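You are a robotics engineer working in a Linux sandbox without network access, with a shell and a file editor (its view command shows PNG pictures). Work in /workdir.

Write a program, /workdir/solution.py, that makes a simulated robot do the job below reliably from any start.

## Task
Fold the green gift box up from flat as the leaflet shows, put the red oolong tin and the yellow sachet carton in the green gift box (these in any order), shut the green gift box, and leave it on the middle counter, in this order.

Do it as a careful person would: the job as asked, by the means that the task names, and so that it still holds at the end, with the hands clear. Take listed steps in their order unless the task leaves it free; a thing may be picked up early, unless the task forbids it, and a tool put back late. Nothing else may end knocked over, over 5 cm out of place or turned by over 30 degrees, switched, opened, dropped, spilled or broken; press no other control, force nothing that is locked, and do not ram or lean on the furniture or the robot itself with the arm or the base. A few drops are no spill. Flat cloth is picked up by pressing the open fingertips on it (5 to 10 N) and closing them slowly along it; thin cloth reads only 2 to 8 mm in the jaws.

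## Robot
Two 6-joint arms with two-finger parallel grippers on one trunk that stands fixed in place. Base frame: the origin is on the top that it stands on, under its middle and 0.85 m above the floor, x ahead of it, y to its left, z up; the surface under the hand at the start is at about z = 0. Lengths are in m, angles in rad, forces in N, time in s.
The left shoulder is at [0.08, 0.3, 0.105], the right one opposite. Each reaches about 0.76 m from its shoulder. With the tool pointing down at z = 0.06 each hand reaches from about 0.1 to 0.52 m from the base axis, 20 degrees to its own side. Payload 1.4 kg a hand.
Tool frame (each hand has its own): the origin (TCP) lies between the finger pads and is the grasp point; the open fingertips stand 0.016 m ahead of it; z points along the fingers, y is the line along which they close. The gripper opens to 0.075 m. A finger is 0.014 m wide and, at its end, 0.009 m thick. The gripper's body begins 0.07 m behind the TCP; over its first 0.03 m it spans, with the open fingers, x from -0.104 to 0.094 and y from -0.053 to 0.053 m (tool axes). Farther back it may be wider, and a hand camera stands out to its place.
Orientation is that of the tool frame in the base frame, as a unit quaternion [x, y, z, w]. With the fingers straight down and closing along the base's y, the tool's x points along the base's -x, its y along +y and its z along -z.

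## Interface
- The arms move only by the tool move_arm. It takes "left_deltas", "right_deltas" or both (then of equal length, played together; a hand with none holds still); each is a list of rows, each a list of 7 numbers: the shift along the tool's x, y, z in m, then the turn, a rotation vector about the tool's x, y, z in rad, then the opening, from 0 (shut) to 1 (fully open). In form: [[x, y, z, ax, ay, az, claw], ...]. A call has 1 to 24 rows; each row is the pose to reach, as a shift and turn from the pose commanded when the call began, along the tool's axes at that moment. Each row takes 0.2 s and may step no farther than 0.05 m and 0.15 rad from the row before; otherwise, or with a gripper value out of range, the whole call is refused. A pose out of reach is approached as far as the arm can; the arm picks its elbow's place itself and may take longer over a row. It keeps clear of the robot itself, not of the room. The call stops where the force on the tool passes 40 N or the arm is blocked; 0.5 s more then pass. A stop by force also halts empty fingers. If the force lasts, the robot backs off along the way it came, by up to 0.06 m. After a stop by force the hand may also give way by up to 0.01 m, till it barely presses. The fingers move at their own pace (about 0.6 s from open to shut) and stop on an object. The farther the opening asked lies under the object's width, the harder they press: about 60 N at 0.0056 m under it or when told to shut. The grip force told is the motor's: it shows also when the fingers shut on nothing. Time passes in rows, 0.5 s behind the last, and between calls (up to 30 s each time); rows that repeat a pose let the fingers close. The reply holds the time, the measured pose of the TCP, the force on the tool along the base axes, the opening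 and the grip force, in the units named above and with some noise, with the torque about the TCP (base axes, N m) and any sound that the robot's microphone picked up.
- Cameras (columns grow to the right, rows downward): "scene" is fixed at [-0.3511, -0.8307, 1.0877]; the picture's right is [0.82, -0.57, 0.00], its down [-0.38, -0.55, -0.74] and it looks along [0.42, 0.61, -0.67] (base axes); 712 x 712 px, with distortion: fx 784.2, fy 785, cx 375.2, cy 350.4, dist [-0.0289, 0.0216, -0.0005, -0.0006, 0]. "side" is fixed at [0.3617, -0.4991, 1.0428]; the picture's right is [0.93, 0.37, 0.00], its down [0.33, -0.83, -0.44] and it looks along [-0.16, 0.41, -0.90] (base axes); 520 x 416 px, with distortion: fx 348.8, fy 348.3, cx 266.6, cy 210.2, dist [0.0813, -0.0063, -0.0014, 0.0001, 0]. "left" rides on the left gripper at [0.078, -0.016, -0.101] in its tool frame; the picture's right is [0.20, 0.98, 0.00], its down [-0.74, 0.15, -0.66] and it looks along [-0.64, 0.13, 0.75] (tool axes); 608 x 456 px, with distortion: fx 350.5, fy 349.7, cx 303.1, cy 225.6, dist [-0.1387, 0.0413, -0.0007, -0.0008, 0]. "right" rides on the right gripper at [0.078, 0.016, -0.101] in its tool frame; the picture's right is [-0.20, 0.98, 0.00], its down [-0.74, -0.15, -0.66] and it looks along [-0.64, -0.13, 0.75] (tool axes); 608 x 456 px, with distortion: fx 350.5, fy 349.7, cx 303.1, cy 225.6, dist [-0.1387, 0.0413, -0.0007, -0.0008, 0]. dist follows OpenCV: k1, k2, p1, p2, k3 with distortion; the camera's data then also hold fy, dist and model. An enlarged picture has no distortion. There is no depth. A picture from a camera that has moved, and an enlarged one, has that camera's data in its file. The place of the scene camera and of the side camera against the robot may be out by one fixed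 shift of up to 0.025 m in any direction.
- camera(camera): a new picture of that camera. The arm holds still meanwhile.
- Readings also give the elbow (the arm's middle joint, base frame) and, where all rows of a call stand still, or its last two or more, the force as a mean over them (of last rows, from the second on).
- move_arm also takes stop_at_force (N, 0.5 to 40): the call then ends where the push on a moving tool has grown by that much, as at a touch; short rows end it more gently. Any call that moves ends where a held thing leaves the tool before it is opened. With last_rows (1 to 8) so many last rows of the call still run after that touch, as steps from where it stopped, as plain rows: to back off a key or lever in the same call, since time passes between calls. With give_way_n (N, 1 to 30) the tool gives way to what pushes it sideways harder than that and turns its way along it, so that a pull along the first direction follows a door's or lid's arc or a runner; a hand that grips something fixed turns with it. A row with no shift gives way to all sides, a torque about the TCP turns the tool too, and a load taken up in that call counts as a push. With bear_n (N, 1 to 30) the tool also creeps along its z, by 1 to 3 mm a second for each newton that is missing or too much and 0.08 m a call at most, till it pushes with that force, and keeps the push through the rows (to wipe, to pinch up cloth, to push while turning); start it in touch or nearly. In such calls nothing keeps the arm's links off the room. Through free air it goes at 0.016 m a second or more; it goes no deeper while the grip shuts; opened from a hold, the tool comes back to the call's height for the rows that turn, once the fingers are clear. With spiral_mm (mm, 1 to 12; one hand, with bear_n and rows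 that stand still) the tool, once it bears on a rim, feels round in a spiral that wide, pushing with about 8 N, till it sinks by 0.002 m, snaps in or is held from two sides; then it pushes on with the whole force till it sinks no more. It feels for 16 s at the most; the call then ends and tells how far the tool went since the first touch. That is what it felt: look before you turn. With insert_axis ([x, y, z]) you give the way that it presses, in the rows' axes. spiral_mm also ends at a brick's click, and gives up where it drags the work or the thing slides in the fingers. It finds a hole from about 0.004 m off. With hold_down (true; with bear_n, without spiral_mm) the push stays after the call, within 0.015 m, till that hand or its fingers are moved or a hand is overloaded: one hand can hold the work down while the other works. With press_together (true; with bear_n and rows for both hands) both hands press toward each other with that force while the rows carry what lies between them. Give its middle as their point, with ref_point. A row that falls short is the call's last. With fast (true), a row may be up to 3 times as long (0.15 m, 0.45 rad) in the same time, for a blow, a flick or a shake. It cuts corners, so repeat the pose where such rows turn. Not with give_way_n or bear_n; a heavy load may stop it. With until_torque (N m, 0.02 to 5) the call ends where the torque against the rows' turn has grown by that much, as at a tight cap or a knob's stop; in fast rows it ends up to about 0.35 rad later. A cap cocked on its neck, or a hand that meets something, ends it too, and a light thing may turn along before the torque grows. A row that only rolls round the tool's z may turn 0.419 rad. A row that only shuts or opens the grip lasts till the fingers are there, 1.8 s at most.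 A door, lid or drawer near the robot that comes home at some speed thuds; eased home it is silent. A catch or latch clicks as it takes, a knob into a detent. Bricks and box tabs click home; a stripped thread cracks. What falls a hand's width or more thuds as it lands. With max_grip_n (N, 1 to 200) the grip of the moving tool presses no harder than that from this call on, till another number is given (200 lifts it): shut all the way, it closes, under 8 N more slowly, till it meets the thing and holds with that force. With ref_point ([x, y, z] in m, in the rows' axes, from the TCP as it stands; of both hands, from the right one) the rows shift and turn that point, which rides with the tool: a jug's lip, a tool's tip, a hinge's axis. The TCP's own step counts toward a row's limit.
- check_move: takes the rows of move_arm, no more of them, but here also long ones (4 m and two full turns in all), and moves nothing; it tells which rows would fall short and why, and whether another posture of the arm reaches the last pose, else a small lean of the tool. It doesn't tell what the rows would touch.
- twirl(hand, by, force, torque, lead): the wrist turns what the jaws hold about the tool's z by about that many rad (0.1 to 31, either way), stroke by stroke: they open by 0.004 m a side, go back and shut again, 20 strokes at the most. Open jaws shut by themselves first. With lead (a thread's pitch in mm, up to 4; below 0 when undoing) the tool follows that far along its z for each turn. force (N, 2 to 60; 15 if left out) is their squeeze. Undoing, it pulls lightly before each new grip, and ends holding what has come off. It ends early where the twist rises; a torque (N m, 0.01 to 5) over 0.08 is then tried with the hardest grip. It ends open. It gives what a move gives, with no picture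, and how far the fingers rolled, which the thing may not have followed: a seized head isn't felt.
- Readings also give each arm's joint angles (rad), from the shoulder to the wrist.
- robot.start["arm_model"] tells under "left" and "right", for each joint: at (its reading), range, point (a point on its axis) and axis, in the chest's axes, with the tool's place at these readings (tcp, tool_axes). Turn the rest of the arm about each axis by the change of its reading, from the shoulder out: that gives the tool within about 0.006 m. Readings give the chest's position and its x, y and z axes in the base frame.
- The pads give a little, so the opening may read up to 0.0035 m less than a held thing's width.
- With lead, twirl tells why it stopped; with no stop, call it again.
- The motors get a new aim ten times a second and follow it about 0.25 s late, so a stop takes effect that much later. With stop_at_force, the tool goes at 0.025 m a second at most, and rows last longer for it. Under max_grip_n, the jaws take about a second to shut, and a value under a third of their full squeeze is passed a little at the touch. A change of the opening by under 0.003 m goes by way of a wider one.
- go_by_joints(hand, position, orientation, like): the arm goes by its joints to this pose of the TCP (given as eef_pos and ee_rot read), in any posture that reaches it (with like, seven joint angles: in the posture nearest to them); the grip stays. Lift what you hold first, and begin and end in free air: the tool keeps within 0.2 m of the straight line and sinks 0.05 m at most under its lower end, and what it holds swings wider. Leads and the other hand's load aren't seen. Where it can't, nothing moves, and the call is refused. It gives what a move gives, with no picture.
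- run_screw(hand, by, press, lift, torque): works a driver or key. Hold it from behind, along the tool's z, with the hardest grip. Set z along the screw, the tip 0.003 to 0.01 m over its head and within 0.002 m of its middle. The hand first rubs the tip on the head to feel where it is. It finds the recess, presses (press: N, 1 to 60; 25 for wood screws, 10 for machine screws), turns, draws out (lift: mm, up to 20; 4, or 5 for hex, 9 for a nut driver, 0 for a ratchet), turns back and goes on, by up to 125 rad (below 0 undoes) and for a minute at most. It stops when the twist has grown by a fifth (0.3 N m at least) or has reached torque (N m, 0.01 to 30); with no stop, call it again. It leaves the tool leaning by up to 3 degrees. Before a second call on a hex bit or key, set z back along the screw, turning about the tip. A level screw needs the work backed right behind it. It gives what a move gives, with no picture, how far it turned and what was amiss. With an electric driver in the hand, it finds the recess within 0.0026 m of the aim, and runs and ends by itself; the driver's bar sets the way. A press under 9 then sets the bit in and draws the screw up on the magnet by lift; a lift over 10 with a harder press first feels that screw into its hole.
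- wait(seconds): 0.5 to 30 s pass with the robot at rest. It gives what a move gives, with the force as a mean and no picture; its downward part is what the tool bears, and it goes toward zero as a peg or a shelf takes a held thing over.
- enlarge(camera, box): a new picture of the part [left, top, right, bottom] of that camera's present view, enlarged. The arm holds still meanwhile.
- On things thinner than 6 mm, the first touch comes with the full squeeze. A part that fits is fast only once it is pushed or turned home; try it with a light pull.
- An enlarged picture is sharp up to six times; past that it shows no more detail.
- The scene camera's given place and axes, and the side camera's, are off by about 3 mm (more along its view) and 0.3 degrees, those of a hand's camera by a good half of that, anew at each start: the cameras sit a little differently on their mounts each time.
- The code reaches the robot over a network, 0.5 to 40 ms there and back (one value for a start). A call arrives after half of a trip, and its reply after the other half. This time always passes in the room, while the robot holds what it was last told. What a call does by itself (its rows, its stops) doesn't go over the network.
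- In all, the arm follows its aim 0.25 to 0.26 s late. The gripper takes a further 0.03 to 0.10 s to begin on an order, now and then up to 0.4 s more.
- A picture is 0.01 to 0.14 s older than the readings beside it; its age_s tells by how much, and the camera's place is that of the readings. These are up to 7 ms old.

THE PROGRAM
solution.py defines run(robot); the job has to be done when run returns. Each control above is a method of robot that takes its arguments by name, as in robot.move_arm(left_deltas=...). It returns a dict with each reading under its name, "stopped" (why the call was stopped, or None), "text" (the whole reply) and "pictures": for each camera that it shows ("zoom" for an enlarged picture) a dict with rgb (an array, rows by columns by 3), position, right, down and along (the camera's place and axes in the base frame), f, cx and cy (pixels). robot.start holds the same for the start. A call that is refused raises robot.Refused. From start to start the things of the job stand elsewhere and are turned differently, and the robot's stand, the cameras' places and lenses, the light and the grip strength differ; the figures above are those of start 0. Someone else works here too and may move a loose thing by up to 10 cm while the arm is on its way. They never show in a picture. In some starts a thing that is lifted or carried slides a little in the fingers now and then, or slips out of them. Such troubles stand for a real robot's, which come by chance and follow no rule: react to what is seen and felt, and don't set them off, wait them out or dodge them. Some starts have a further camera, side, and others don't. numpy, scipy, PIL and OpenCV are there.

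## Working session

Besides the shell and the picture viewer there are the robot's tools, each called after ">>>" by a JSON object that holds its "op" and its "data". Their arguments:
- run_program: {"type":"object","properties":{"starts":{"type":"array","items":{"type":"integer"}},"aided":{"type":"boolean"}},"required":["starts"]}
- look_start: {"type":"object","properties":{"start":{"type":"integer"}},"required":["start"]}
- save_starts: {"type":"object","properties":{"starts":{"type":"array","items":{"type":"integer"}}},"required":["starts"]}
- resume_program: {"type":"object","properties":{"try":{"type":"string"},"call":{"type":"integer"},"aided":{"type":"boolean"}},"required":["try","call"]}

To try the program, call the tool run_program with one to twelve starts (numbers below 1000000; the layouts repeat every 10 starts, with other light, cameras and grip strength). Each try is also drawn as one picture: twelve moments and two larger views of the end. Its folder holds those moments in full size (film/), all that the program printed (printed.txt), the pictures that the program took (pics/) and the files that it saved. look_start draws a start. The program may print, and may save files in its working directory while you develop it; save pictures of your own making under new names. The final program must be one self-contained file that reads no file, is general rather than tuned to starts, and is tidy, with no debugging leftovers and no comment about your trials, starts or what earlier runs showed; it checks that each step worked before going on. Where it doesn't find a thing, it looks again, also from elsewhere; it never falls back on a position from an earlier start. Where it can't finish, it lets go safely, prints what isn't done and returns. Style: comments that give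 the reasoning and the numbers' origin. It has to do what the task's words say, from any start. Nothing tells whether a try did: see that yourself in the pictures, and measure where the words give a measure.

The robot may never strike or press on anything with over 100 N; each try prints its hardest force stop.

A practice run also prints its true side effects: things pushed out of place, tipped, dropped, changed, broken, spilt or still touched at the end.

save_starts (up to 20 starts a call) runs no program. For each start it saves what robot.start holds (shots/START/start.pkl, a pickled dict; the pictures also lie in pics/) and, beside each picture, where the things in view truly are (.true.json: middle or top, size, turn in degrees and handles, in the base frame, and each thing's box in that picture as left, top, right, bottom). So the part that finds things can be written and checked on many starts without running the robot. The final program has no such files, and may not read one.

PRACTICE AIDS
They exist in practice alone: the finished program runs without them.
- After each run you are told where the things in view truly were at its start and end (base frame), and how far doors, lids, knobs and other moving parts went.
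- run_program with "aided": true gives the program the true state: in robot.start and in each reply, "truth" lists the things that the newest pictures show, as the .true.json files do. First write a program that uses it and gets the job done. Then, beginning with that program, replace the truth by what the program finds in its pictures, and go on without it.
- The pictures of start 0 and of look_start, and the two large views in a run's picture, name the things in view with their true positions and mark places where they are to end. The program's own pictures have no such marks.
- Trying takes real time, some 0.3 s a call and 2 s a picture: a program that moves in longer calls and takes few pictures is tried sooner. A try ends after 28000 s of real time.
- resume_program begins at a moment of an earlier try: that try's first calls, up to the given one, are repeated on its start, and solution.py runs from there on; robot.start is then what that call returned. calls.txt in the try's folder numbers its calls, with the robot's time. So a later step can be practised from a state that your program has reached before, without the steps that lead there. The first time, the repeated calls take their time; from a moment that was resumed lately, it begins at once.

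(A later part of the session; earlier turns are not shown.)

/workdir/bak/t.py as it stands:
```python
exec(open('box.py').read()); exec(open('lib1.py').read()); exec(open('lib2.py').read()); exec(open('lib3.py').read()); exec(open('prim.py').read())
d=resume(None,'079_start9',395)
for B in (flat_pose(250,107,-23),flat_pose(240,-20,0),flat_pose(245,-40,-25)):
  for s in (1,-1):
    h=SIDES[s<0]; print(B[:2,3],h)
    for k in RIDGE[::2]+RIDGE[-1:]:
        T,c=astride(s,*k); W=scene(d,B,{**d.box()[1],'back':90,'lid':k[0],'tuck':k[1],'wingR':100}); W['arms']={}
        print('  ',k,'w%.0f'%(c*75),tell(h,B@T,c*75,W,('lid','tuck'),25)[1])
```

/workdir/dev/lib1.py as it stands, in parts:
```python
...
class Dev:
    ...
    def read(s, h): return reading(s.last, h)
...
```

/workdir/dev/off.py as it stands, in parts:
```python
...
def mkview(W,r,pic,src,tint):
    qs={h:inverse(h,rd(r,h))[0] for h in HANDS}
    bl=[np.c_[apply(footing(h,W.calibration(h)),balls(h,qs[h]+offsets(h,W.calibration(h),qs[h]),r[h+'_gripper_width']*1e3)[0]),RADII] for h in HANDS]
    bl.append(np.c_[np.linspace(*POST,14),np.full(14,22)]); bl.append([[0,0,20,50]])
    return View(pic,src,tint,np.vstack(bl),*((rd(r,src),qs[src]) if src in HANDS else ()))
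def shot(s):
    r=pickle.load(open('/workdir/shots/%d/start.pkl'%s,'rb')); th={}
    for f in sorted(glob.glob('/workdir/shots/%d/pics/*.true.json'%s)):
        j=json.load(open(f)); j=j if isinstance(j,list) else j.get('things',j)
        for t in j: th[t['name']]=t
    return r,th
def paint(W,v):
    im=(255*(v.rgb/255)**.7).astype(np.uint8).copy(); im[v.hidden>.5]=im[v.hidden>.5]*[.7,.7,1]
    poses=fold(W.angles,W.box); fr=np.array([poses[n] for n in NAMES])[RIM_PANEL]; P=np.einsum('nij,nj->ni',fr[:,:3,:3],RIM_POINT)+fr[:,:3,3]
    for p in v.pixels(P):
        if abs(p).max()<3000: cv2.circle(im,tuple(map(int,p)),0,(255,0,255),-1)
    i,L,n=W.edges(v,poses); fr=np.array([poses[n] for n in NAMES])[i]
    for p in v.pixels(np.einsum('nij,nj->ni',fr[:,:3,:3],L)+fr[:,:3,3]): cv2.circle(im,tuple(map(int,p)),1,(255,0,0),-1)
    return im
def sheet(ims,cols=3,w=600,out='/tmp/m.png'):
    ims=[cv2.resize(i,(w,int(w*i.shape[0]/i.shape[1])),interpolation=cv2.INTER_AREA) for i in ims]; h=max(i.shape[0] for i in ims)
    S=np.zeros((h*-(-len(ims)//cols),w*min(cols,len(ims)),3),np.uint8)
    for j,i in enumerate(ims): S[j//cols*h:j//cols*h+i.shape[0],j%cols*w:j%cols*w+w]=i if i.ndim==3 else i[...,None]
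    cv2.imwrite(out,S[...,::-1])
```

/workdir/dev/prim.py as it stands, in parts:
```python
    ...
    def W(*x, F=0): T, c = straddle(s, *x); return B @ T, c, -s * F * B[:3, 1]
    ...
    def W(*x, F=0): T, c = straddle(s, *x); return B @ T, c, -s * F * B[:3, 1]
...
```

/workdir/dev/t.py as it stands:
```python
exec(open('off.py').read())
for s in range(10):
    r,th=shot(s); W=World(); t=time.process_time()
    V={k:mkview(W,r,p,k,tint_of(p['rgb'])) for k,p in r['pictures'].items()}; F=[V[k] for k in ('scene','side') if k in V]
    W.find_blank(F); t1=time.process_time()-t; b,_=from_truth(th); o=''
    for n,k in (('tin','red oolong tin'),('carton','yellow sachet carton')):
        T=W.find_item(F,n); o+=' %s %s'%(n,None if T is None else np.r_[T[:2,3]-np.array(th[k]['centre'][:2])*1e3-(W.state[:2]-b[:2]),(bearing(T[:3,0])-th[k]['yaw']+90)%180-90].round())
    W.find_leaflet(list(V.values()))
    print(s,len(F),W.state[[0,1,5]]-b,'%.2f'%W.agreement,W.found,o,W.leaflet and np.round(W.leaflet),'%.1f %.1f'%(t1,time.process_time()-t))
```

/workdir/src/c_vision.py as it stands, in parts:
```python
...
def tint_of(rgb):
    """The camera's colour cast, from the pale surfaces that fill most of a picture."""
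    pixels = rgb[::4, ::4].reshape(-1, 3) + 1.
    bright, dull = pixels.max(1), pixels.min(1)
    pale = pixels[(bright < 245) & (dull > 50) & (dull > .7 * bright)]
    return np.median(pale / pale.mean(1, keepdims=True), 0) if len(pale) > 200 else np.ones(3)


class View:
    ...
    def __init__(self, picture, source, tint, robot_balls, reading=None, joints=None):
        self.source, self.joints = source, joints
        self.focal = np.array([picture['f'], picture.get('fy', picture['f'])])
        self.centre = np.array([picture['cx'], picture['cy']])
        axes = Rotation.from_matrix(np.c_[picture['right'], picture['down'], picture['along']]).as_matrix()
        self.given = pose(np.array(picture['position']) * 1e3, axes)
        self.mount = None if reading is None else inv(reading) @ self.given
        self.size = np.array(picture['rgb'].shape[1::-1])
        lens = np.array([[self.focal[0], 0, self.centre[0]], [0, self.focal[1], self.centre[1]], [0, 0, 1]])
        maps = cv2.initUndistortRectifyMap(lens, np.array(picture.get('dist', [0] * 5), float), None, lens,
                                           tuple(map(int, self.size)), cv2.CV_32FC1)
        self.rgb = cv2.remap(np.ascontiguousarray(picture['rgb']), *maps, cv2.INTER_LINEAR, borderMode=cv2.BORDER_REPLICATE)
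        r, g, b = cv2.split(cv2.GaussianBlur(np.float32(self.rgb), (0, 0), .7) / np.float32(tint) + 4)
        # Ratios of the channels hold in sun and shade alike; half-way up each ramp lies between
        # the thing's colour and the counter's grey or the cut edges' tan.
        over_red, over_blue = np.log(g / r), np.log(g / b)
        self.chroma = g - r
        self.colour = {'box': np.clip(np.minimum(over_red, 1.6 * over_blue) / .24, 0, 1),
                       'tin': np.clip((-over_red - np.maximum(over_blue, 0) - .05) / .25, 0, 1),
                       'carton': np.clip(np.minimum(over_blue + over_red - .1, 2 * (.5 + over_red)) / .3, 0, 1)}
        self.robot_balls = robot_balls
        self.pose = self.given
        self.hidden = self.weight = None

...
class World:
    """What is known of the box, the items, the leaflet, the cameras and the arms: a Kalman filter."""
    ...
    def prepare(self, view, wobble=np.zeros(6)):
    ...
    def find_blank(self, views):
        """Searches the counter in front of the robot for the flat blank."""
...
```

```bash
cd /workdir; sed -n 300,570p dev/prim.py | cut -c1-260
```

```text
        again(d, step=6, hold=3, **{h: [W(90, *x)]}); d.look(h); rep(d, 'roll g%.0f' % d.last[h + '_finger_force'], h)
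    G = W(90, 0, 9, 38)[0]
    again(d, hold=5, **{h: [(G, .3)]}); rep(d, 'loose', h); again(d, hold=5, **{h: [(G, .8)]}); rep(d, 'open', h)
    move(d, hold=1, **{h: [(up(60) @ G, .8)]}); d.call('wait', seconds=3); d.look(h); rep(d, 'away', h); watch(d, (0, 0, 50), 380)
def roll4(d, s, free):
    k = 'LR'[s < 0]; h = SIDES[s < 0]; n = 'inner' + k; B, a = d.box()
    def V(*x): T, c, m = over(s, *x); return B @ T, c, 1.2 * B[:3, :3] @ m
    def W(*x, F=0): T, c = straddle(s, *x); return B @ T, c, -s * F * B[:3, 1]
    x0 = (a['outer' + k], a['top' + k], a[n], 26, 40, 12, -5, 44); T, c, _ = V(*x0); reach(d, h, pose([0, 7 * s, 0]) @ T, [0, 12 * s, 8], c); rep(d, 'under', h)
    move(d, step=7, **{h: [V(*x0), V(45, 56, 15, 26, 40, 18, -4, 44), V(60, 60, 18, 26, 40, 24, -3, 44)]}); d.look(h); rep(d, 'over', h)
    move(d, step=7, **{h: [V(75, 63, 20, 26, 40, 28, -2, 44), V(89, 66, 22, 26, 38, 30, -2, 42)]}); d.look(h); rep(d, 'over', h)
    again(d, step=6, hold=2, **{h: [W(90, 32, 38, 14, F=1)]}); d.look(h); rep(d, 'w38', h)
    again(d, step=6, hold=2, **{h: [W(90, 20, 36, 24)]}); d.look(h); rep(d, 'w36', h)
    free()
    for x in ((8, 30, 30), (0, 22, 34), (0, 14, 36), (0, 9, 38), (0, 3, 38)):
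        again(d, step=6, hold=3, **{h: [W(90, *x)]}); d.look(h); rep(d, 'roll g%.0f' % d.last[h + '_finger_force'], h)
    G = W(90, 0, 9, 38)[0]
    again(d, hold=5, **{h: [(G, .3)]}); rep(d, 'loose', h); again(d, hold=5, **{h: [(G, .8)]}); rep(d, 'open', h)
    move(d, hold=1, **{h: [(up(60) @ G, .8)]}); d.call('wait', seconds=3); d.look(h); rep(d, 'away', h); watch(d, (0, 0, 50), 380)
def upright(d, h, th=92):
    B, a = d.box(); s = 1 if h == 'left' else -1
    def P(t): return B @ against({**a, 'front': t}, 'front', (-51.4 - 42, s * 60), mirror(s, 305, 35, 225))
    reach(d, h, pose([-6, 0, 0]) @ P(a['front']), [-5, 0, 25], 0); move(d, step=4, hold=3, **{h: [P(a['front']), (P(th), None, 2 * X)]}); d.look(h); rep(d, 'pushed', h)
    move(d, step=5, **{h: [(P(78), None, NIL), pose([-5, 0, 30]) @ P(78)]}); d.look(h); rep(d, 'front', h)
def earhold(d, h, th=90):
    B, a = d.box(); G = earpinch('bear' + 'LR'[h == 'right'], 42)
    def P(t): return fold(B, dict(back=t))['back'] @ G
    t0 = a['back']; travel(d, h, P(t0) @ pose([0, 0, -45]), .4); move(d, step=10, **{h: [P(t0)]}); move(d, hold=4, **{h: [(P(t0), 0)]})
    move(d, step=4, hold=1, **{h: [(P(th), None, -4 * Z)]}); watch(d, (0, 0, 50), 300); rep(d, 'earhold', h)
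def lift1(d, s, path, Ns, along=-20):
    "friction lift of a side flap's end through (outer, top) angles"
    k = 'LR'[s < 0]; h = SIDES[s < 0]; B, a = d.box(); O = s * B[:3, 1]; R = tool(lean(-s * Y, -3), -X); dz = 0
    def P(x, o=0, z=0):
        p = apply(fold(np.eye(4), {'outer' + k: x[0], 'top' + k: x[1]})['inner' + k], [along, s * 209.5, 0])
        return up(dz + z) @ B @ at(p + [0, s * o, 0], R, [0, -8 * s * np.sign(R[1, 1]), 16])
    travel(d, h, P((0, 0), 8, 18), 0); B = seen(d, h); dz = touches(d, {h: P((0, 0), 5, .4)})[h] + .4
    move(d, step=3, **{h: [(P((0, 0), 5), None, NIL), P((0, 0)), (P((0, 0)), None, -Ns[0] * O)]}); rep(d, 'pre', h)
    move(d, step=1, **{h: [P((0, 0), 0, 2)]}); d.zoom(apply(B, [0, s * 140, 20]), 260)
    for x, N in zip(path, Ns):
        move(d, step=3, **{h: [(P(x), None, -N * O)]}); rep(d, x, h)
    d.call('wait', seconds=4); x = np.array(path[-1])
    move(d, step=8, **{h: [(P(x * .75), None, -O), (P(x * .5, 2), None, NIL), P(x * .4, 10), P(x * .4, 12, 30)]}); d.call('wait', seconds=1); rep(d, 'rest', h)
def backfold(d, to, top=156):
    h = 'right'; B, a = d.box(); G = earpinch('bearR', 42)
    def P(th, B=B): return fold(B, dict(back=th))['back'] @ G
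    t0 = a['back']; travel(d, h, P(t0) @ pose([0, 0, -45]), .4); move(d, step=10, right=[P(t0)]); move(d, hold=4, right=[(P(t0), 0)])
    move(d, step=10, hold=1, right=[(P(t, mix(B, to, np.clip((t - t0) / 45, 0, 1))), None, -3 * Z) for t in np.linspace(t0, 137, 9)[1:]]); watch(d, (0, 0, 50), 380); rep(d, 'pinchfold', h)
    B, a = d.box(); R = ori(270, 15, 200)
    def L(th): return B @ against({**a, 'back': th}, 'back', (51.4 + 50, 45), R)
    print(tell('left', L(a['back']), 0, scene(d), ('back',), 25)[1])
    reach(d, 'left', L(a['back'] - 4), [8, 0, 20], 0); move(d, step=3, left=[(L(a['back']), None, -3 * Z)]); rep(d, 'on', 'left')
    A = d.keep['aim'][h]; again(d, step=12, right=[(A, .2, NIL), (A, .2), A @ pose([0, 0, -45])]); rep(d, 'off', h)
    for th in (145, 151, top): move(d, step=3, hold=1, left=[(L(th), None, -6 * Z)]); d.look('left'); rep(d, th, 'left')
    d.call('wait', seconds=6); rep(d, 'held', 'left')
    move(d, step=10, left=[(L(140), None, NIL), L(125), pose([5, 5, 0]) @ L(110), pose([15, 30, 0]) @ L(100), pose([20, 90, 15]) @ L(100)]); d.call('wait', seconds=2); watch(d, (0, 0, 50), 380)
def wallhold(d, h, to=None, force=10, t=38):
    s = 1 if h == 'left' else -1; B, a = d.box(); G = B @ wallgrip(s, a, 48, t, a['front'])
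    travel(d, h, G @ pose([0, 0, -35]), .35); move(d, step=12, **{h: [G]}); move(d, hold=4, **{h: [(G, 0)]})
    G = (B if to is None else to) @ wallgrip(s, a, 48, t, 89); again(d, step=12, rad=.04, hold=1, **{h: [(G, None, -2 * Z), (G, None, -force * Z)]}); d.look(h); rep(d, 'wall', h); watch(d, (0, 0, 50), 380)
def ear(d, n, top=135, wait=5):
    s = 1 if n[-1] == 'L' else -1; h = SIDES[s < 0]; B, a = d.box(); K = np.array(EARS[n[0]])
    def P(th): return B @ against({**a, n: th, 'back': 87, 'front': 88}, n, earpoint(n), mirror(s, *[np.interp(th, [0, 45, 90, 120, 150], k) for k in K.T]))
    def F(th): return 1.5 * fold(B, {**a, n: th})[n][:3, 2]
    reach(d, h, pose(-6 * F(a[n]) + 3 * Z) @ P(a[n]), [0, 10 * s, 18], 0)
    for x, y in ((a[n], 60), (60, top)):
        move(d, step=10, **{h: [(P(t), None, F(t)) for t in np.linspace(x, y, 7)]}); d.look(h); rep(d, n + str(y), h)
    d.call('wait', seconds=wait)
    move(d, step=12, **{h: [(P(t), None, NIL) for t in np.linspace(top, 78, 6)] + [pose([0, 40 * s, 30]) @ P(78)]}); watch(d, (0, 0, 50), 380)
def raiseside(d, s, TH=90):
    k = 'LR'[s < 0]; h = SIDES[s < 0]; n = 'inner' + k; B, a = d.box(); O = s * B[:3, 1]; t0 = total(a, n)
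    def end(th): return apply(fold(np.eye(4), {'top' + k: th}) [n], [-22, s * 209.5, 0])
    drop = np.clip(end(t0)[2] - 2.5, 0, 13)
    def P(th, o=0, z=0, F=0):
        p = end(th) + [0, s * o, z - drop]; w = np.clip(abs(p[1]) - 132, 18, 75)
        return B @ jaw(s, p, 3, w, np.interp(th, [35, 88], [0, 20])), w / 75, -F * O
    T, c, _ = P(t0, 7); reach(d, h, T, [0, 0, 22], c); move(d, step=3, **{h: [P(t0), P(t0, F=4)]}); rep(d, 'pre', h)
    move(d, step=5, **{h: [P(t, F=np.interp(t, [25, 60, 88], [4, 2.5, 1])) for t in np.linspace(t0, 88, 9)[1:]]}); d.look(h); rep(d, 'p2', h)
    def U(th): return B @ held(s, th, 38, 8 * th / TH, 20, u=-8)
    move(d, step=6, **{h: [(U(0), .2, NIL)]}); again(d, hold=3, **{h: [(U(0), 0)]}); rep(d, 'pinch', h)
    again(d, step=7, hold=2, **{h: [(U(t), None, 1.5 * B[:3, :3] @ turn(X, s * t) @ Z) for t in np.linspace(0, TH, 9)[1:]]}); d.look(h); rep(d, 'up', h)
    d.call('wait', seconds=5)
    again(d, step=8, **{h: [(U(t), None, NIL) for t in (80, 68, 55)]}); G = U(55)
    move(d, step=8, **{h: [(G, .1), (pose([0, 0, 8]) @ G, .6), (pose([0, 5 * s, 45]) @ G, .7)]}); d.look(h); rep(d, 'rest', h); watch(d, (0, 80 * s, 50), 250)
def roll5(d, s, free=None):
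    k = 'LR'[s < 0]; h = SIDES[s < 0]; n = 'inner' + k; B, a = d.box()
    def V(*x, F=1.5): T, c, m = over(s, *x); return B @ T, c, F * B[:3, :3] @ m
    def W(*x, F=0): T, c = straddle(s, *x); return B @ T, c, -s * F * B[:3, 1]
    x0 = (a['outer' + k], a['top' + k], a[n], 26, 36, 20, -5, 44); T, c, _ = V(*x0); reach(d, h, pose([0, 7 * s, 0]) @ T, [0, 12 * s, 8], c); rep(d, 'under', h)
    move(d, step=7, **{h: [V(*x0), V(70, 45, 5, 26, 36, 30, 0, 44), V(90, 55, 8, 26, 36, 38, 6, 44)]}); d.look(h); rep(d, 'over', h)
    move(d, step=6, **{h: [V(90, 75, 10, 26, 34, 40, 8, 42, F=2.5), V(90, 92, 12, 26, 30, 40, 8, 40, F=3)]}); d.look(h); rep(d, 'over', h)
    if free: free()
    for x in ((20, 36, 22), (8, 30, 30), (0, 22, 34), (0, 14, 36), (0, 9, 38), (0, 3, 38)):
        r = again(d, step=6, hold=3, **{h: [W(90, *x)]}); d.look(h); rep(d, 'roll g%.0f' % d.last[h + '_finger_force'], h)
    G = W(90, 0, 9, 38)[0]
    again(d, hold=5, **{h: [(G, .3)]}); rep(d, 'loose', h); again(d, hold=5, **{h: [(G, .8)]}); rep(d, 'open', h)
    move(d, hold=1, **{h: [(up(60) @ G, .8)]}); d.call('wait', seconds=3); d.look(h); rep(d, 'away', h); watch(d, (0, 0, 50), 380)
def flaphold(d, s):
    h = SIDES[s > 0]; B = d.box()[0]; hold(d, h, apply(B, [-10, s * 101, 3]), B[:3, :3] @ mirror(s, 45, 36, 195), force=22)
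def straddle(s, th, tilt, w, depth, u=8, fwd=40):
    c, ax, out = HINGE['outer' + 'LR'[s < 0]]
    return jaw(s, apply(about(c, ax, th), [u, s * (83.3 + 61 - depth), 0]), tilt, w, fwd), w / 75
def upback(d, s, th=93):
    h = SIDES[s < 0]; B, a = d.box(); n = 'wing' + 'LR'[s < 0]
    def P(t): return B @ against({**a, 'back': t}, n, (150, s * 88), mirror(s, 262, 42, 175))
    reach(d, h, pose([8, 0, 0]) @ P(a['back']), [10, 25 * s, 15], 0); move(d, step=5, hold=3, **{h: [P(a['back']), P(th)]}); watch(d, (0, 0, 50), 380); rep(d, 'pushed', h)
    move(d, step=8, **{h: [P(78), pose([8, 50 * s, 30]) @ P(78)]}); watch(d, (0, 0, 50), 380)
def sidehold(d, s, to=None, force=8):
    "pinch the finished side wall"
    h = SIDES[s < 0]; B, a = d.box(); G = at([-5, s * 79.5, 40], ori(0, 25, 180))
    reach(d, h, B @ G, [-10, 0, 45], .5); move(d, hold=4, **{h: [(B @ G, 0)]}); rep(d, 'shut', h)
    G = (B if to is None else to) @ G; again(d, step=12, rad=.04, hold=1, **{h: [(G, None, -2 * Z), (G, None, -force * Z)]}); watch(d, (0, 0, 50), 380); rep(d, 'side', h)
def side2(d, s):
    o = SIDES[s > 0]
    sidehold(d, -s, flat_pose(242, -35 * s, 0), 2); letgo(d, o, .6, 60); flaphold(d, s)
    lift1(d, s, [(0, t) for t in (12, 24, 36, 50)], [7, 5, 5, 4]); leave(d, o, (-8, -8 * s, 15))
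    sidehold(d, -s); k = 'LR'[s < 0]; ear(d, 'bear' + k); ear(d, 'fear' + k); raiseside(d, s); print('BEFORE ROLL', {n: round(v) for n, v in d.box()[1].items()}); roll5(d, s)
def put(d, h, name, level, t=20):
    s = 1 if h == 'left' else -1; I = d.truth[name]; p = np.array(I['centre']) * 1e3; home = np.degrees(np.arctan2(*(FOOT[h] - p)[1::-1]))
    cam = min((I['yaw'], I['yaw'] + 180), key=lambda c: abs((c - home + 180) % 360 - 180))
    G = at([*p[:2], 4], ori(cam + 180, t, cam)); reach(d, h, G, [0, 0, 40], 1); move(d, hold=5, max_grip_n=20, **{h: [(G, 0)]}); rep(d, 'grip', h)
    move(d, hold=3, **{h: [up(80) @ G]}); rep(d, 'up', h)
    B = d.box()[0]; G = B @ at([-4, 5 * s, 3 + 17 * level + 6], turn(Y, -6) @ mirror(s, 270, t, 90))
    U = pose([-12, 0, 75]) @ G; print(tell(h, G, 55, scene(d), (), 25)[1], '|', tell(h, U, 55, scene(d), (), 25)[1])
    travel(d, h, U); move(d, step=8, hold=1, **{h: [U, G]}); rep(d, 'in', h); move(d, hold=4, max_grip_n=200, **{h: [(G, .88)]}); move(d, step=12, **{h: [U]}); d.look(h)
    print(np.round(apply(inv(d.box()[0]), np.array(d.truth[name]['centre']) * 1e3)), d.truth[name]['yaw'], d.angles())
def wing(d, s, wmin=9):
    h = SIDES[s < 0]; n = 'wing' + 'LR'[s < 0]; B, a = d.box(); R = mirror(s, 270, 68, 90); sg = np.sign(R[0, 1])
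    def P(th, r=30, F=1.5):
        A = {**a, n: th}; T = fold(np.eye(4), A); u = apply(T[n], [150, s * (72.3 + r), 0])[0]; back = apply(T['lid'], [150, 0, 0])[0]
        w = np.clip(back + 7 - u, 0, 60) if th > 10 else 0
        return B @ against(A, n, (150, s * (72.3 + r)), R, w, anchor=[0, -sg * (w / 2 + 4), 16]), w / 75, F * B[:3, :3] @ T[n][:3, 2]
    T, c, _ = P(a[n]); print(tell(h, T, 0, scene(d), (n,), 25)[1], '|', tell(h, P(125)[0], 40, scene(d, None, {**a, n: 125}), (n,), 25)[1])
    reach(d, h, pose([6, 0, 0]) @ T, [5, 45 * s, 15], 0)
    for ths in ((a[n], 15, 30, 45), (60, 75, 90), (105, 120, 135)):
        move(d, step=7, **{h: [P(t) for t in ths]}); d.zoom(apply(B, [30, 60 * s, 100]), 260); rep(d, n, h)
    mid = apply(fold(np.eye(4), d.box()[1])['lid'], [150, s * 46, 3])
    for w in (22, wmin):
        again(d, step=5, hold=3, **{h: [(B @ at(mid - [w / 2 - 3, 0, 0], R), w / 75, NIL)]}); d.zoom(apply(B, [30, 60 * s, 100]), 260); rep(d, 'squeeze', h)
    d.call('wait', seconds=4); G = B @ at(mid - [18, 0, 0], R)
    again(d, hold=2, **{h: [(G, .7)]}); move(d, step=8, **{h: [G @ pose([0, 0, -70])]}); d.call('wait', seconds=1); watch(d, (0, 0, 80), 380)
def roll5(d, s, free=None):
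    k = 'LR'[s < 0]; h = SIDES[s < 0]; n = 'inner' + k; B, a = d.box()
    def V(*x, F=1.5): T, c, m = over(s, *x); return B @ T, c, F * B[:3, :3] @ m
    def W(tilt, w, depth, F=0): T, c = straddle(s, 90, tilt, w, depth, -4, 33); return B @ T, c, -F * Z
    def show(t): d.look(h); print(d.n, t, tips(d, h), np.round(d.last[h + '_wrist_force']), 'w%.1f g%.0f' % (d.width(h), d.last[h + '_finger_force']), [round(d.box()[1][m + k]) for m in ('outer', 'top', 'inner')], d.angles())
    x0 = (a['outer' + k], a['top' + k], a[n], 26, 36, 20, -5, 44); T, c, _ = V(*x0); reach(d, h, pose([0, 7 * s, 0]) @ T, [0, 12 * s, 8], c)
    move(d, step=7, **{h: [V(*x0), V(70, 45, 5, 26, 36, 30, 0, 44), V(90, 55, 8, 26, 36, 35, 3, 44), V(90, 75, 10, 26, 34, 36, 3, 42, F=2.5), V(90, 92, 12, 26, 30, 36, 2, 40, F=3)]}); show('over')
    again(d, step=6, hold=1, **{h: [W(20, 36, 22), W(8, 30, 30), W(0, 22, 34)]}); show('astride')
    again(d, step=6, hold=5, **{h: [(W(0, 12, 34)[0], 0)]}); show('squeeze'); G = true(d, h); d.keep['aim'][h] = G
    again(d, hold=1, **{h: [(G, 0, -18 * Z)]})
    again(d, step=1, hold=2, **{h: [(up(-1) @ G, 7 / 75), (up(-3) @ G, 8 / 75), (up(-5) @ G, 9 / 75)]}); show('seat'); G = W(0, 9.7, 38)[0]
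    again(d, hold=3, **{h: [(G, .3, NIL), (G, .8)]}); move(d, hold=1, **{h: [(up(60) @ G, .8)]}); d.call('wait', seconds=1); show('away'); watch(d, (0, 0, 50), 380)
def rollB(d, s):
    k = 'LR'[s < 0]; h = SIDES[s < 0]; B, a = d.box()
    def W(tilt, w, depth, F=0): T, c = straddle(s, 90, tilt, w, depth, -4, 33); return B @ T, c, -F * Z
    def show(t): d.look(h); print(d.n, t, tips(d, h), np.round(d.last[h + '_wrist_force']), 'w%.1f g%.0f' % (d.width(h), d.last[h + '_finger_force']), [round(d.box()[1][m + k]) for m in ('outer', 'top', 'inner')], d.angles())
    again(d, step=6, hold=1, **{h: [W(20, 36, 22), W(8, 30, 30), W(0, 22, 34)]}); show('astride')
    again(d, step=6, hold=5, **{h: [(W(0, 12, 34)[0], 0)]}); show('squeeze'); G = true(d, h); d.keep['aim'][h] = G
    again(d, hold=1, **{h: [(G, 0, -18 * Z)]})
    again(d, step=1, hold=2, **{h: [(up(-1) @ G, 7 / 75), (up(-3) @ G, 8 / 75), (up(-5) @ G, 9 / 75)]}); show('seat'); G = W(0, 9.7, 38)[0]
    again(d, hold=3, **{h: [(G, .3, NIL), (G, .8)]}); move(d, hold=1, **{h: [(up(60) @ G, .8)]}); d.call('wait', seconds=1); show('away'); watch(d, (0, 0, 50), 380)
def put(d, h, name, t=12):
    s = 1 if h == 'left' else -1; I = d.truth[name]; p = np.array(I['centre']) * 1e3; home = np.degrees(np.arctan2(*(FOOT[h] - p)[1::-1]))
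    cam = min((I['yaw'], I['yaw'] + 180), key=lambda c: abs((c - home + 180) % 360 - 180))
    G = at([*p[:2], 6], ori(cam + 180, t, cam)); reach(d, h, G, [0, 0, 40], 1); move(d, hold=5, max_grip_n=20, **{h: [(G, 0)]}); rep(d, 'grip', h)
    move(d, hold=3, **{h: [up(80) @ G]}); rep(d, 'up', h)
    B = d.box()[0]; G = B @ at([7, -4 * s, 34], turn(Y, -14) @ mirror(s, 270, t, 90))
    U = pose([-22, 0, 55]) @ G; V = pose([-60, 0, 10]) @ U; print(tell(h, G, 55, scene(d), (), 25)[1], '|', tell(h, U, 55, scene(d), (), 25)[1])
    travel(d, h, V); move(d, step=8, hold=1, **{h: [V, U, G]}); rep(d, 'in', h); move(d, hold=4, max_grip_n=200, **{h: [(G, (d.width(h) + 7) / 75)]}); move(d, step=12, **{h: [U, V]}); d.look(h)
    print(np.round(apply(inv(d.box()[0]), np.array(d.truth[name]['centre']) * 1e3)), d.truth[name]['yaw'], d.angles())
def fronthold(d, h, to=None, force=8):
    s = 1 if h == 'left' else -1; B, a = d.box(); G = B @ wallgrip(s, a, 34, 38, a['front'])
    reach(d, h, G, B[:3, :3] @ [0, 20 * s, 35], .35); move(d, hold=4, **{h: [(G, 0)]})
    G = (B if to is None else to) @ wallgrip(s, a, 34, 38, 89); again(d, step=12, rad=.04, hold=1, **{h: [(G, None, -2 * Z), (G, None, -force * Z)]}); d.look(h); rep(d, 'wall', h)
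def wing(d, s, wmin=9, keep=False):
    h = SIDES[s < 0]; n = 'wing' + 'LR'[s < 0]; B, a = d.box(); R = mirror(s, 270, 68, 90); sg = np.sign(R[0, 1])
    def P(th, back, lid, r, F):
        A = {**a, n: th, 'back': back, 'lid': lid}; T = fold(np.eye(4), A); u = apply(T[n], [148, s * (72.3 + r), 0])[0]
        w = np.clip(72 - u, 0, 62) if th > 30 else 0
        return B @ against(A, n, (148, s * (72.3 + r)), R, w, anchor=[0, -sg * (w / 2 + 4), 16]), w / 75, F * B[:3, :3] @ T[n][:3, 2]
    T, c, _ = P(a[n], a['back'], a['lid'], 30, 0)
    reach(d, h, pose([6, 0, 0]) @ T, [5, 45 * s, 15], 0)
    for ks in ([(a[n], a['back'], a['lid'], 30, 0), (12, 90, 6, 32, 3), (28, 90, 10, 34, 4.5)], [(50, 90, 8, 36, 3.5), (70, 90, 4, 34, 2.5)], [(90, 89, 0, 32, 2), (112, 87, -3, 31, 2), (132, 86, -5, 30, 3)]):
        move(d, step=7, **{h: [P(*k) for k in ks]}); d.zoom(apply(B, [30, 60 * s, 100]), 260); rep(d, n, h)
    if d.box()[1][n] < 85: return
    mid = apply(fold(np.eye(4), {'back': 87})['lid'], [150, s * 46, 3])
    for w in (22, wmin):
        again(d, step=5, hold=3, **{h: [(B @ at(mid - [w / 2 - 3, 0, 0], R), w / 75, NIL)]}); d.zoom(apply(B, [30, 60 * s, 100]), 260); rep(d, 'squeeze', h)
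    if keep: return
    d.call('wait', seconds=4); G = B @ at(mid - [18, 0, 0], R)
    again(d, hold=2, **{h: [(G, .7)]}); move(d, step=8, **{h: [G @ pose([0, 0, -70])]}); d.call('wait', seconds=1); watch(d, (0, 0, 80), 380)
def tuckway(d, h, B, ks, r=32, tag='tuck'):
    s = 1 if h == 'left' else -1; a = d.box()[1]
    def P(lid, th, N, T):
        A = {**a, 'back': 89, 'lid': lid, 'tuck': th}; M = fold(np.eye(4), A)['tuck']; R = mirror(s, -12, np.interp(lid + th, [90, 175], [48, 58]), 168)
        return B @ against(A, 'tuck', (212.1 + r, 0), R), 0, B[:3, :3] @ (N * M[:3, 2] + T * M[:3, 0])
    if ks[0][2] == 0: reach(d, h, up(5) @ P(*ks[0])[0], [-10, 0, 20], 0)
    for k in ks:
        move(d, step=6, **{h: [P(*k)]}); d.zoom(apply(B, [0, 0, 90]), 330); rep(d, '%s %d %d' % (tag, *k[:2]), h)
def shut(d, s=-1):
    h = SIDES[s < 0]; o = SIDES[s > 0]; B, a = d.box(); c = np.array([51.4, 0, 62.6])
    def show(t, k): d.zoom(apply(B, [0, 0, 70]), 330); rep(d, t, k)
    again(d, hold=3, **{h: [(d.keep['aim'][h], 0)]}); show('firm', h); B, a = d.box(); G = inv(fold(B, a)['lid']) @ true(d, h)
    letgo(d, o); park(d, o)
    def H(lid, F=3): return fold(B, {'back': 89.5, 'lid': lid})['lid'] @ G, 0, -F * Z
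    for ls in ((8, 16, 24), (32, 40, 46)): again(d, step=6, **{h: [H(l) for l in ls]}); show('lid', h)
    R = mirror(-s, -40, 55, 100)
    def P(lid, th, N, r=30):
        A = {**a, 'back': 89.5, 'lid': lid, 'tuck': th}; M = fold(np.eye(4), A)['tuck']
        return B @ against(A, 'tuck', (212.1 + r, -10 * s), R), 0, B[:3, :3] @ (N * M[:3, 2])
    t0 = d.box()[1]['tuck']; reach(d, o, up(5) @ P(46, t0, 0)[0], [0, 0, 20], 0)
    for ts in ((t0, 60, 75), (90, 103, 115)): move(d, step=6, **{o: [P(46, t, 2) for t in ts]}); show('tuck', o)
    for ls in ((51, 56), (61, 66)): again(d, step=5, **{o: [P(l, 115, 2) for l in ls], h: [H(l) for l in ls]}); show('both', o)
    T = P(66, 100, 0)[0]; move(d, step=6, **{o: [(T, 0, NIL), pose(B[:3, :3] @ [-12, 0, 10]) @ T]}); show('off', o)
    def L(lid, F=0): return B @ against({**a, 'back': 89.5, 'lid': lid}, 'lid', (195, -20 * s), R), 0, -F * Z
    move(d, step=8, **{o: [pose(B[:3, :3] @ [-12, 0, 50]) @ T, up(12) @ L(66)[0], L(66)]}); show('on', o)
    A = d.keep['aim'][h]; again(d, hold=3, **{h: [(A, 12 / 75, NIL)]}); again(d, step=8, **{h: [A @ pose([0, 0, -60])]}); show('free', h)
    for ls in ((72, 78), (84, 90)): move(d, step=4, hold=2, **{o: [L(l, 4) for l in ls]}); show('down', o)
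    move(d, hold=2, **{o: [L(90, 12)]}); d.call('wait', seconds=3); show('pressed', o)
    move(d, step=5, **{o: [L(88), L(70), up(30) @ L(70)[0]]}); d.call('wait', seconds=8); show('left', o); park(d, o); park(d, h); d.call('wait', seconds=20); show('end', o)
def shut(d, s=-1):
    h = SIDES[s < 0]; o = SIDES[s > 0]; B, a = d.box()
    def show(t, *k): d.zoom(apply(B, [0, 0, 70]), 330); rep(d, t, *k)
    G = inv(fold(B, a)['lid']) @ true(d, h)
    letgo(d, o); travel(d, o, at([200, -330 * s, 90], ori(0, 0, 180 + 30 * s)))
    def H(lid, F=3, f=0): return fold(B, {'back': 89.5, 'lid': lid})['lid'] @ G, 0, -F * Z - f * B[:3, 0]
    for ls in ((8, 16, 24), (32, 40, 48)): again(d, step=6, **{h: [H(l) for l in ls]}); show('lid', h)
    R = mirror(-s, -40, 55, 100)
    def P(lid, th, N, r=38):
        C, a = d.box(); A = {**a, 'lid': lid, 'tuck': th}; M = fold(np.eye(4), A)['tuck']
        return C @ against(A, 'tuck', (212.1 + r, -5 * s), R), 0, C[:3, :3] @ (N * M[:3, 2])
    a = d.box()[1]; t0 = a['tuck']; reach(d, o, up(5) @ P(a['lid'], t0, 0)[0], [0, 0, 20], 0)
    for ts in ((t0, 60, 75), (90, 100), (110, 118)): l = d.box()[1]['lid']; move(d, step=6, **{o: [P(l, t, 3) for t in ts], h: [H(48, f=2.5)] * len(ts)}); show('tuck', o)
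    for l in (55, 61, 67): again(d, step=5, **{o: [P(l, 116, 3, min(38, 38 - (l - 55) * 1.2))], h: [H(l, f=2.5)]}); show('both', o, h)
    T = d.keep['aim'][o]; move(d, step=6, **{o: [(T, 0, NIL), pose(B[:3, :3] @ [-25, 0, 10]) @ T], h: [H(67)] * 2}); show('off', o)
    A = true(d, h); again(d, hold=3, **{h: [(A, 20 / 75, NIL)]}); show('open', h); again(d, step=8, **{h: [A @ pose([0, 0, -60])]}); show('free', h)
    park(d, h); show('alone', h); press(d, o)
def press(d, o):
    B, a = d.box()
    def show(t, *k): d.zoom(apply(B, [0, 0, 70]), 330); rep(d, t, *k)
    def L(lid, F=0): return B @ against({**a, 'lid': lid}, 'lid', (190, 0), ori(-60, 15, 150)), 0, -F * Z
    reach(d, o, up(5) @ L(a['lid'])[0], [0, 0, 20], 0)
    for ls in ((72, 78), (84, 90)): move(d, step=4, hold=2, **{o: [L(l, 3) for l in ls]}); show('down', o)
    move(d, hold=2, **{o: [L(90, 10)]}); d.call('wait', seconds=3); show('pressed', o)
    move(d, step=5, **{o: [L(88), up(40) @ L(88)[0]]}); show('left', o); park(d, o); d.call('wait', seconds=20); show('end', o); print({n: round(v) for n, v in d.box()[1].items()})
def astride(s, lid, th, r, be, gap=0, ga=24, v=0, back=90):
    "open jaws over the ridge: one pad edge on the tuck at r, the other on the lid (box frame)"
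    T = fold(np.eye(4), dict(back=back, lid=lid, tuck=th)); p = apply(T['tuck'], [212.1 + r, v, 0])
    R = turn(Y, -(back - 90 + lid - be)) @ mirror(s, 270, ga, 90); y = R[:, 1] * np.sign(R[0, 1]); L = T['lid']
    w = np.clip(apply(inv(L), p)[2] / -(y @ L[:3, 2]) + gap, 0, 75)
    return at(p + y * w / 2, R), w / 75
RIDGE = [(0, 45, 38, 8, 14), (0, 85, 38, 10, 14), (0, 105, 38, 12, 14), (0, 122, 38, 12, 12), (5, 118, 38, 14, 0), (18, 116, 38, 18, 0), (33, 115, 38, 22, 0), (46, 115, 38, 26, 0), (57, 115, 38, 30, 0), (68, 112, 30, 32, 0)]
def ridge(d, s):
    h = SIDES[s < 0]; B, a = d.box()
    def show(t): d.zoom(apply(B, [0, 0, 90]), 330); rep(d, t, h)
    def P(k, F=NIL): T, c = astride(s, *k); return B @ T, c, B[:3, :3] @ F
    T, c, _ = P((a['lid'], a['tuck'], 38, 8, 14), NIL); reach(d, h, up(6) @ T, [0, 0, 15], c)
    for k, F in zip(RIDGE[1:], ([0, 0, -2], [0, 0, -2], [0, 0, -2], [-1, 0, -3], [-2.5, 0, -4], [-1.5, 0, -4], [-.5, 0, -3], [0, 0, -3], [0, 0, -3])):
        again(d, step=6, **{h: [P(k, np.array(F, float))]}); show(k[:2])
    a = d.box()[1]
    if a['tuck'] < 92: return
    def L(lid, F): p = apply(fold(np.eye(4), dict(back=90, lid=lid))['lid'], [187, 0, 0]); R = turn(Y, -28) @ mirror(s, 270, 20, 90); return B @ at(p, R, [0, 35 * np.sign(R[0, 1]), 16]), 70 / 75, -F * Z
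    again(d, hold=2, **{h: [L(68, 1)]}); show('open')
    for l in (78, 90): again(d, step=4, hold=1, **{h: [L(l, 3)]}); show(l)
    again(d, hold=2, **{h: [L(90, 9)]}); d.call('wait', seconds=3); show('pressed')
    T = L(90, 0)[0]; move(d, step=6, **{h: [(T, None, NIL), up(60) @ T]}); show('left'); park(d, h); d.call('wait', seconds=20); show('end'); print({n: round(v) for n, v in d.box()[1].items()})
```

```bash
cd /workdir/dev; for n in 12 13 15 19 31 32 33 34 37 38 39 40 44 45; do echo "# e$n"; cat e$n.py | cut -c1-300; done
```

```text
# e12
def run(robot):
    d = begin(robot); s = d.keep['start']
    try:
        pull(d, flat_pose(100, 105, 0)); home(d, 'left')
        B = d.box()[0]
        hold(d, 'right', apply(B, [145, 0, 3]), B[:3, :3] @ ori(20, 35, 270))
        lift(d, 'left', 'tuck', 0, Y, 53.9, (10, 25, 45))
        lift(d, 'left', 'tuck', 0, Y, 53.9, (45, 65, 85), N=5.5)
        watch(d, (200, 0, 30), 250)
    finally:
        d.save()
# e13
FROM = ('028_start9', 37)
def job(d):
    h = 'left'
    A = d.keep['aim'][h]; move(d, left=[pose([0, 130, 20]) @ A]); leave(d, 'right', (-10, -10, 15)); move(d, right=[pose([0, -130, 20]) @ d.keep['aim']['right']]); home(d, 'right'); move(d, left=[up(15) @ A])
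    B = d.box()[0]; c, ax, out = HINGE['tuck']; c = c + [0, 3, 0]
    R = ori(0, 0, 90); T = at(c + 14 * Z, R)
    move(d, left=[(B @ pose([22, 0, 45]) @ T, .9), B @ pose([22, 0, 0]) @ T]); rep(d, 'open', h)
    move(d, step=3, hold=3, left=[(B @ T, 0)]); d.look(h); rep(d, 'shut', h)
    def P(th): return B @ about(c, ax, th - 90) @ T
    for th in (110, 130, 150):
        move(d, rad=.06, left=[(P(t), 0, -5 * Z) for t in np.linspace(90, th, 5)]); watch(d, (200, 0, 30), 250); rep(d, th, h)
        move(d, rad=.06, left=[(P(t), 0, NIL) for t in np.linspace(th, 90, 5)] + [(B @ pose([10, 0, 0]) @ T, .9)], hold=3); d.look(h); rep(d, 'rest', h)
        B = d.box()[0]; move(d, step=3, hold=3, left=[(B @ T, 0)])
# e15
FROM = ('033_start9', 46)
def job(d):
    h = 'left'; B = d.box()[0]; c = HINGE['back'][0]; G = inv(B) @ d.keep['aim'][h]; k = HINGE['tuck'][0]
    def P(th, ex=2):
        return B @ about(c, -Y, th) @ pose([ex * min(1, th / 20), 0, 0]) @ about(k, -Y, -np.interp(th, [0, 30, 100], [0, 20, 65])) @ turn4(th) @ G
    def turn4(th): return about(k + 15 * Z, X, -np.interp(th, [30, 70], [0, 15]))
    hold(d, 'right', apply(B, [25, -170, 3]), B[:3, :3] @ ori(90, 15, 215))
    t0 = 0
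    for th in (20, 45, 65, 85):
        move(d, step=10, left=[P(t) for t in np.linspace(t0, th, 5)[1:]]); watch(d, (100, 0, 80), 420); rep(d, th, h); t0 = th
    d.call('wait', seconds=6)
    move(d, step=10, left=[P(t, 0) for t in np.linspace(t0, 48, 5)[1:]]); watch(d, (100, 0, 80), 420); rep(d, 'back', h)
    leave(d, 'right', (0, -10, 30)); A = d.keep['aim'][h]; to = flat_pose(225, 30, 0)
    move(d, step=12, left=[to @ inv(B) @ A]); watch(d, (100, 0, 80), 420); rep(d, 'drag', h)
    A = d.keep['aim'][h]; move(d, left=[(A, .4), (A, .4), A @ pose([0, 0, -55])]); watch(d, (100, 0, 80), 420)
# e19
FROM = ('037_start9', 62)
RF = lambda th: turn(X, -np.interp(th, [45, 90, 120], [0, 25, 30])) @ tool(lean(X, np.interp(th, [45, 90, 144], [-3, 0, 15])), Y)
def job(d):
    B = d.box()[0]; h = 'left'; move(d, right=[pose([0, -90, 20]) @ d.keep['aim']['right']])
    move(d, step=12, left=[flat_pose(213, 40, -28) @ inv(B) @ d.keep['aim'][h]]); watch(d, (100, 0, 80), 420); rep(d, 'drag', h)
    A = d.keep['aim'][h]; move(d, left=[(A, .4), (A, .4), A @ pose([0, 0, -45])]); watch(d, (100, 0, 80), 420); B = d.box()[0]
    travel(d, 'left', B @ at([-125, 45, 40], ori(0, 0, 90)), 0)
    hold(d, 'right', apply(B, [8, -35, 3]), B[:3, :3] @ ori(140, 28, 260), force=28)
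    lift(d, 'left', 'front', 38, RF, (20, 45), N=8)
    lift(d, 'left', 'front', 38, RF, (45, 90, 144), N=6, wait=6); watch(d, (0, 0, 50), 380)
    leave(d, 'right', (0, 0, 10)); travel(d, 'left', at([250, 280, 120], ori(0, 0, 180)))
    h = 'right'; B, a = d.box(); G = earpinch('bearR', 42)
    def P(th, B=B): return fold(B, dict(back=th))['back'] @ G
    t0 = a['back']; travel(d, h, P(t0) @ pose([0, 0, -45]), .4); move(d, step=10, right=[P(t0)]); rep(d, 'open', h)
    move(d, hold=4, right=[(P(t0), 0)]); d.look(h); rep(d, 'shut', h)
    to = flat_pose(280, 60, -10)
    def Q(th): return P(th, mix(B, to, np.clip((th - 70) / 50, 0, 1)))
    sweep(d, h, Q, (t0, 70, 100, 125, 145), lambda t: -3 * Z); d.call('wait', seconds=6)
    to2 = flat_pose(240, 30, 0)
    move(d, step=12, right=[P(t, to) for t in np.linspace(145, 87, 7)] + [(P(87, to2), None, NIL)]); watch(d, (0, 0, 70), 400)
    A = d.keep['aim'][h]; move(d, right=[(A, .35), (A, .35), A @ pose([0, 0, -50])]); watch(d, (0, 0, 70), 400)
# e31
FROM = ('059_start9', 188)
def job(d):
    leave(d, 'right', (0, -10, 30)); travel(d, 'right', at([225, -275, 40], ori(0, 0, 180))); B = d.box()[0]
    hold(d, 'left', apply(B, [-10, -106, 3]), B[:3, :3] @ ori(298, 36, 168), force=22)
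    lift1(d, -1, [(0, t) for t in (8, 16, 24, 32, 40, 50)], [7, 6, 5, 5, 4, 4])
# e32
FROM = ('044_start9', 127)
def job(d):
    park(d, 'left'); backfold(d, flat_pose(255, 15, 0))
# e33
FROM = ('066_start9', 148)
def job(d):
    d.truth['green gift box back wall']['now'] = 89
    wallhold(d, 'right', flat_pose(242, -35, 0), 2); letgo(d, 'right'); flaphold(d, 1)
    lift1(d, 1, [(0, t) for t in (12, 24, 36, 50)], [7, 5, 5, 4]); leave(d, 'right', (-8, -8, 15))
    wallhold(d, 'right'); ear(d, 'bearL'); ear(d, 'fearL'); raiseside(d, 1); roll5(d, 1)
# e34
FROM = ('067_start9', 218)
def job(d):
    upback(d, 1); roll5(d, 1)
# e37
FROM = ('071_start9', 236)
def job(d):
    s = 1; h = 'left'; B = d.box()[0]
    def W(depth, w, fwd=40, u=8): return B @ straddle(s, 90, 0, w, depth, u, fwd)[0]
    def show(t): d.look(h); d.shown = {}; print(d.n, t, tips(d, h), np.round(d.last['left_wrist_force']), 'w%.1f g%.0f' % (d.width(h), d.last['left_finger_force']), d.last['stopped'], {k: v for k, v in d.box()[1].items() if k in ('outerL', 'topL', 'innerL')})
    def grip(g, n=6): d.claw[h] = 0; d.call('move_arm', left_deltas=[[0] * 7] * n, max_grip_n=g); show('grip %d' % g)
    move(d, step=6, left=[(W(30, 16, 28, -6), None, NIL)]); show('lean')
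    for g in (20, 30, 45): grip(g)
    for g in (10, 14):
        grip(g, 3)
        for z, F in ((33, 10), (37, 18), (41, 22)):
            move(d, step=2, hold=1, left=[(W(z, 9.5, 28, -6), None, -F * Z)]); show('slide')
        move(d, step=6, hold=2, left=[(W(38, 9.5, 28, -6), None, NIL), (W(38, 12, 28, -6), .3)]); d.call('wait', seconds=1); show('loose')
        move(d, step=6, hold=2, left=[W(30, 14, 28, -6)]); show('up'); grip(45)
# e38
FROM = ('074_start9', 306)
def job(d):
    d.look('right'); print(d.angles()); letgo(d, 'left', .5, 60); park(d, 'left'); rollB(d, -1); a = d.box()[1]
    if a['outerR'] < 85: return
    put(d, 'right', 'yellow sachet carton', 0); park(d, 'right')
    put(d, 'left', 'red oolong tin', 1); park(d, 'left'); watch(d, (0, 0, 50), 380)
# e39
FROM = ('075_start9', 322)
def job(d):
    put(d, 'right', 'yellow sachet carton'); park(d, 'right')
    put(d, 'left', 'red oolong tin'); park(d, 'left')
    fronthold(d, 'right', flat_pose(235, -20, 0)); wing(d, 1); park(d, 'left'); letgo(d, 'right'); park(d, 'right')
# e40
FROM = ('076_start9', 354)
def job(d):
    wing(d, 1); park(d, 'left'); letgo(d, 'right'); park(d, 'right')
    fronthold(d, 'left', flat_pose(235, 20, 0)); wing(d, -1); park(d, 'right'); watch(d, (0, 0, 80), 380)
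# e44
FROM = ('079_start9', 393)
def job(d):
    watch(d, (0, 0, 80), 380); B, a = d.box(); d.call('wait', seconds=4); s = -1; h = 'right'
    G = B @ at(apply(fold(np.eye(4), {'back': 87})['lid'], [150, s * 46, 3]) - [24, 0, 0], mirror(s, 270, 68, 90))
    again(d, hold=2, **{h: [(G, .9)]}); move(d, step=8, **{h: [G @ pose([0, 0, -70])]}); watch(d, (0, 0, 80), 380); travel(d, h, at([220, -330, 90], ori(0, 0, 180)))
    G = flat_pose(245, -30, -20) @ wallgrip(1, a, 34, 38, 89); again(d, step=12, rad=.04, hold=1, left=[(G, None, -2 * Z)]); letgo(d, 'left', .5); travel(d, 'left', at([200, 300, 90], ori(0, 0, 180))); watch(d, (0, 0, 80), 380)
    ridge(d, -1)
# e45
FROM = ('081_start9', 405)
def job(d):
    watch(d, (0, 0, 80), 380); ridge(d, -1)
```

```bash
cd /workdir/dev; python - <<'E'
import re
p='/workdir/src/c_vision.py'; s=open(p).read()
s=s.replace("""'carton': np.clip(np.minimum(over_blue + over_red - .1, 2 * (.5 + over_red)) / .3, 0, 1)}""","""'carton': np.clip(np.minimum(over_blue + over_red - .1, 1 - 3 * abs(over_red + .2)) / .3, 0, 1)}""")
open(p,'w').write(s)
E
python t.py; python - <<'E'
import os; os.chdir('/workdir/dev'); exec(open('off.py').read())
ims=[]
for s in (0,3,8):
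    r,th=shot(s); W=World()
    V={k:mkview(W,r,p,k,tint_of(p['rgb'])) for k,p in r['pictures'].items()}
    W.find_blank([V[k] for k in ('scene','side') if k in V])
    for k in ('scene','left'):
        v=V[k]; W.prepare(v); ims.append(paint(W,v))
        ims.append(np.uint8(255*np.dstack([v.colour['tin'],v.colour['box'],v.colour['carton']])))
sheet(ims,4,480)
print([ (k,v['centre'],v.get('size'),v.get('yaw')) for k,v in th.items() if 'leaf' in k])
E
```

```text
0 2 [ 5.4 21.4  0.2] 0.91 617  tin [ 3.  4. -1.] carton [-2. -4. -6.] [416.   4. 384.] 2.6 3.7
1 2 [ 7.8 28.  -0.2] 0.90 554  tin [-6.  6.  6.] carton None [428. -38. 348.] 2.0 3.2
2 2 [19.5 -8.8 -0. ] 0.89 567  tin [ -4.  -3. -13.] carton [ -2. -18.  49.] [428. -83. 294.] 2.0 3.0
3 2 [ 3.  16.5  0.4] 0.80 445  tin [-2. -3. 14.] carton [-1.  7. -5.] [412. -38. 326.] 2.2 3.3
4 2 [  4.3 -10.3   0.3] 0.90 615  tin [-4.  0. -5.] carton [ 15. -12.  -7.] [424. -39. 330.] 2.3 3.2
5 2 [ -5.4 -25.7  -0.5] 0.78 383  tin [1. 0. 2.] carton [-1. -2.  1.] [ 408. -152.  276.] 2.2 3.3
6 2 [ 5.3 18.5 -0.5] 0.88 605  tin [4. 1. 5.] carton [ 2. -7.  0.] [416.  28. 436.] 2.0 3.1
7 2 [ -3.  -21.    0.5] 0.90 469  tin [-2.  0.  2.] carton [ 2. -9.  4.] [400. -14. 378.] 2.0 3.0
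8 2 [ 10.2 -12.7  -0.4] 0.92 580  tin [ 1. -0.  1.] carton None [384.  64. 318.] 2.1 3.0
9 2 [15.6  3.8  0.1] 0.91 632  tin [-1.  5. -8.] carton None [420. -74. 318.] 1.9 3.0
[('gift box leaflet', [0.451, 0.119, 0.133], [0.42, 0.193, 0.265], -91.0)]
```

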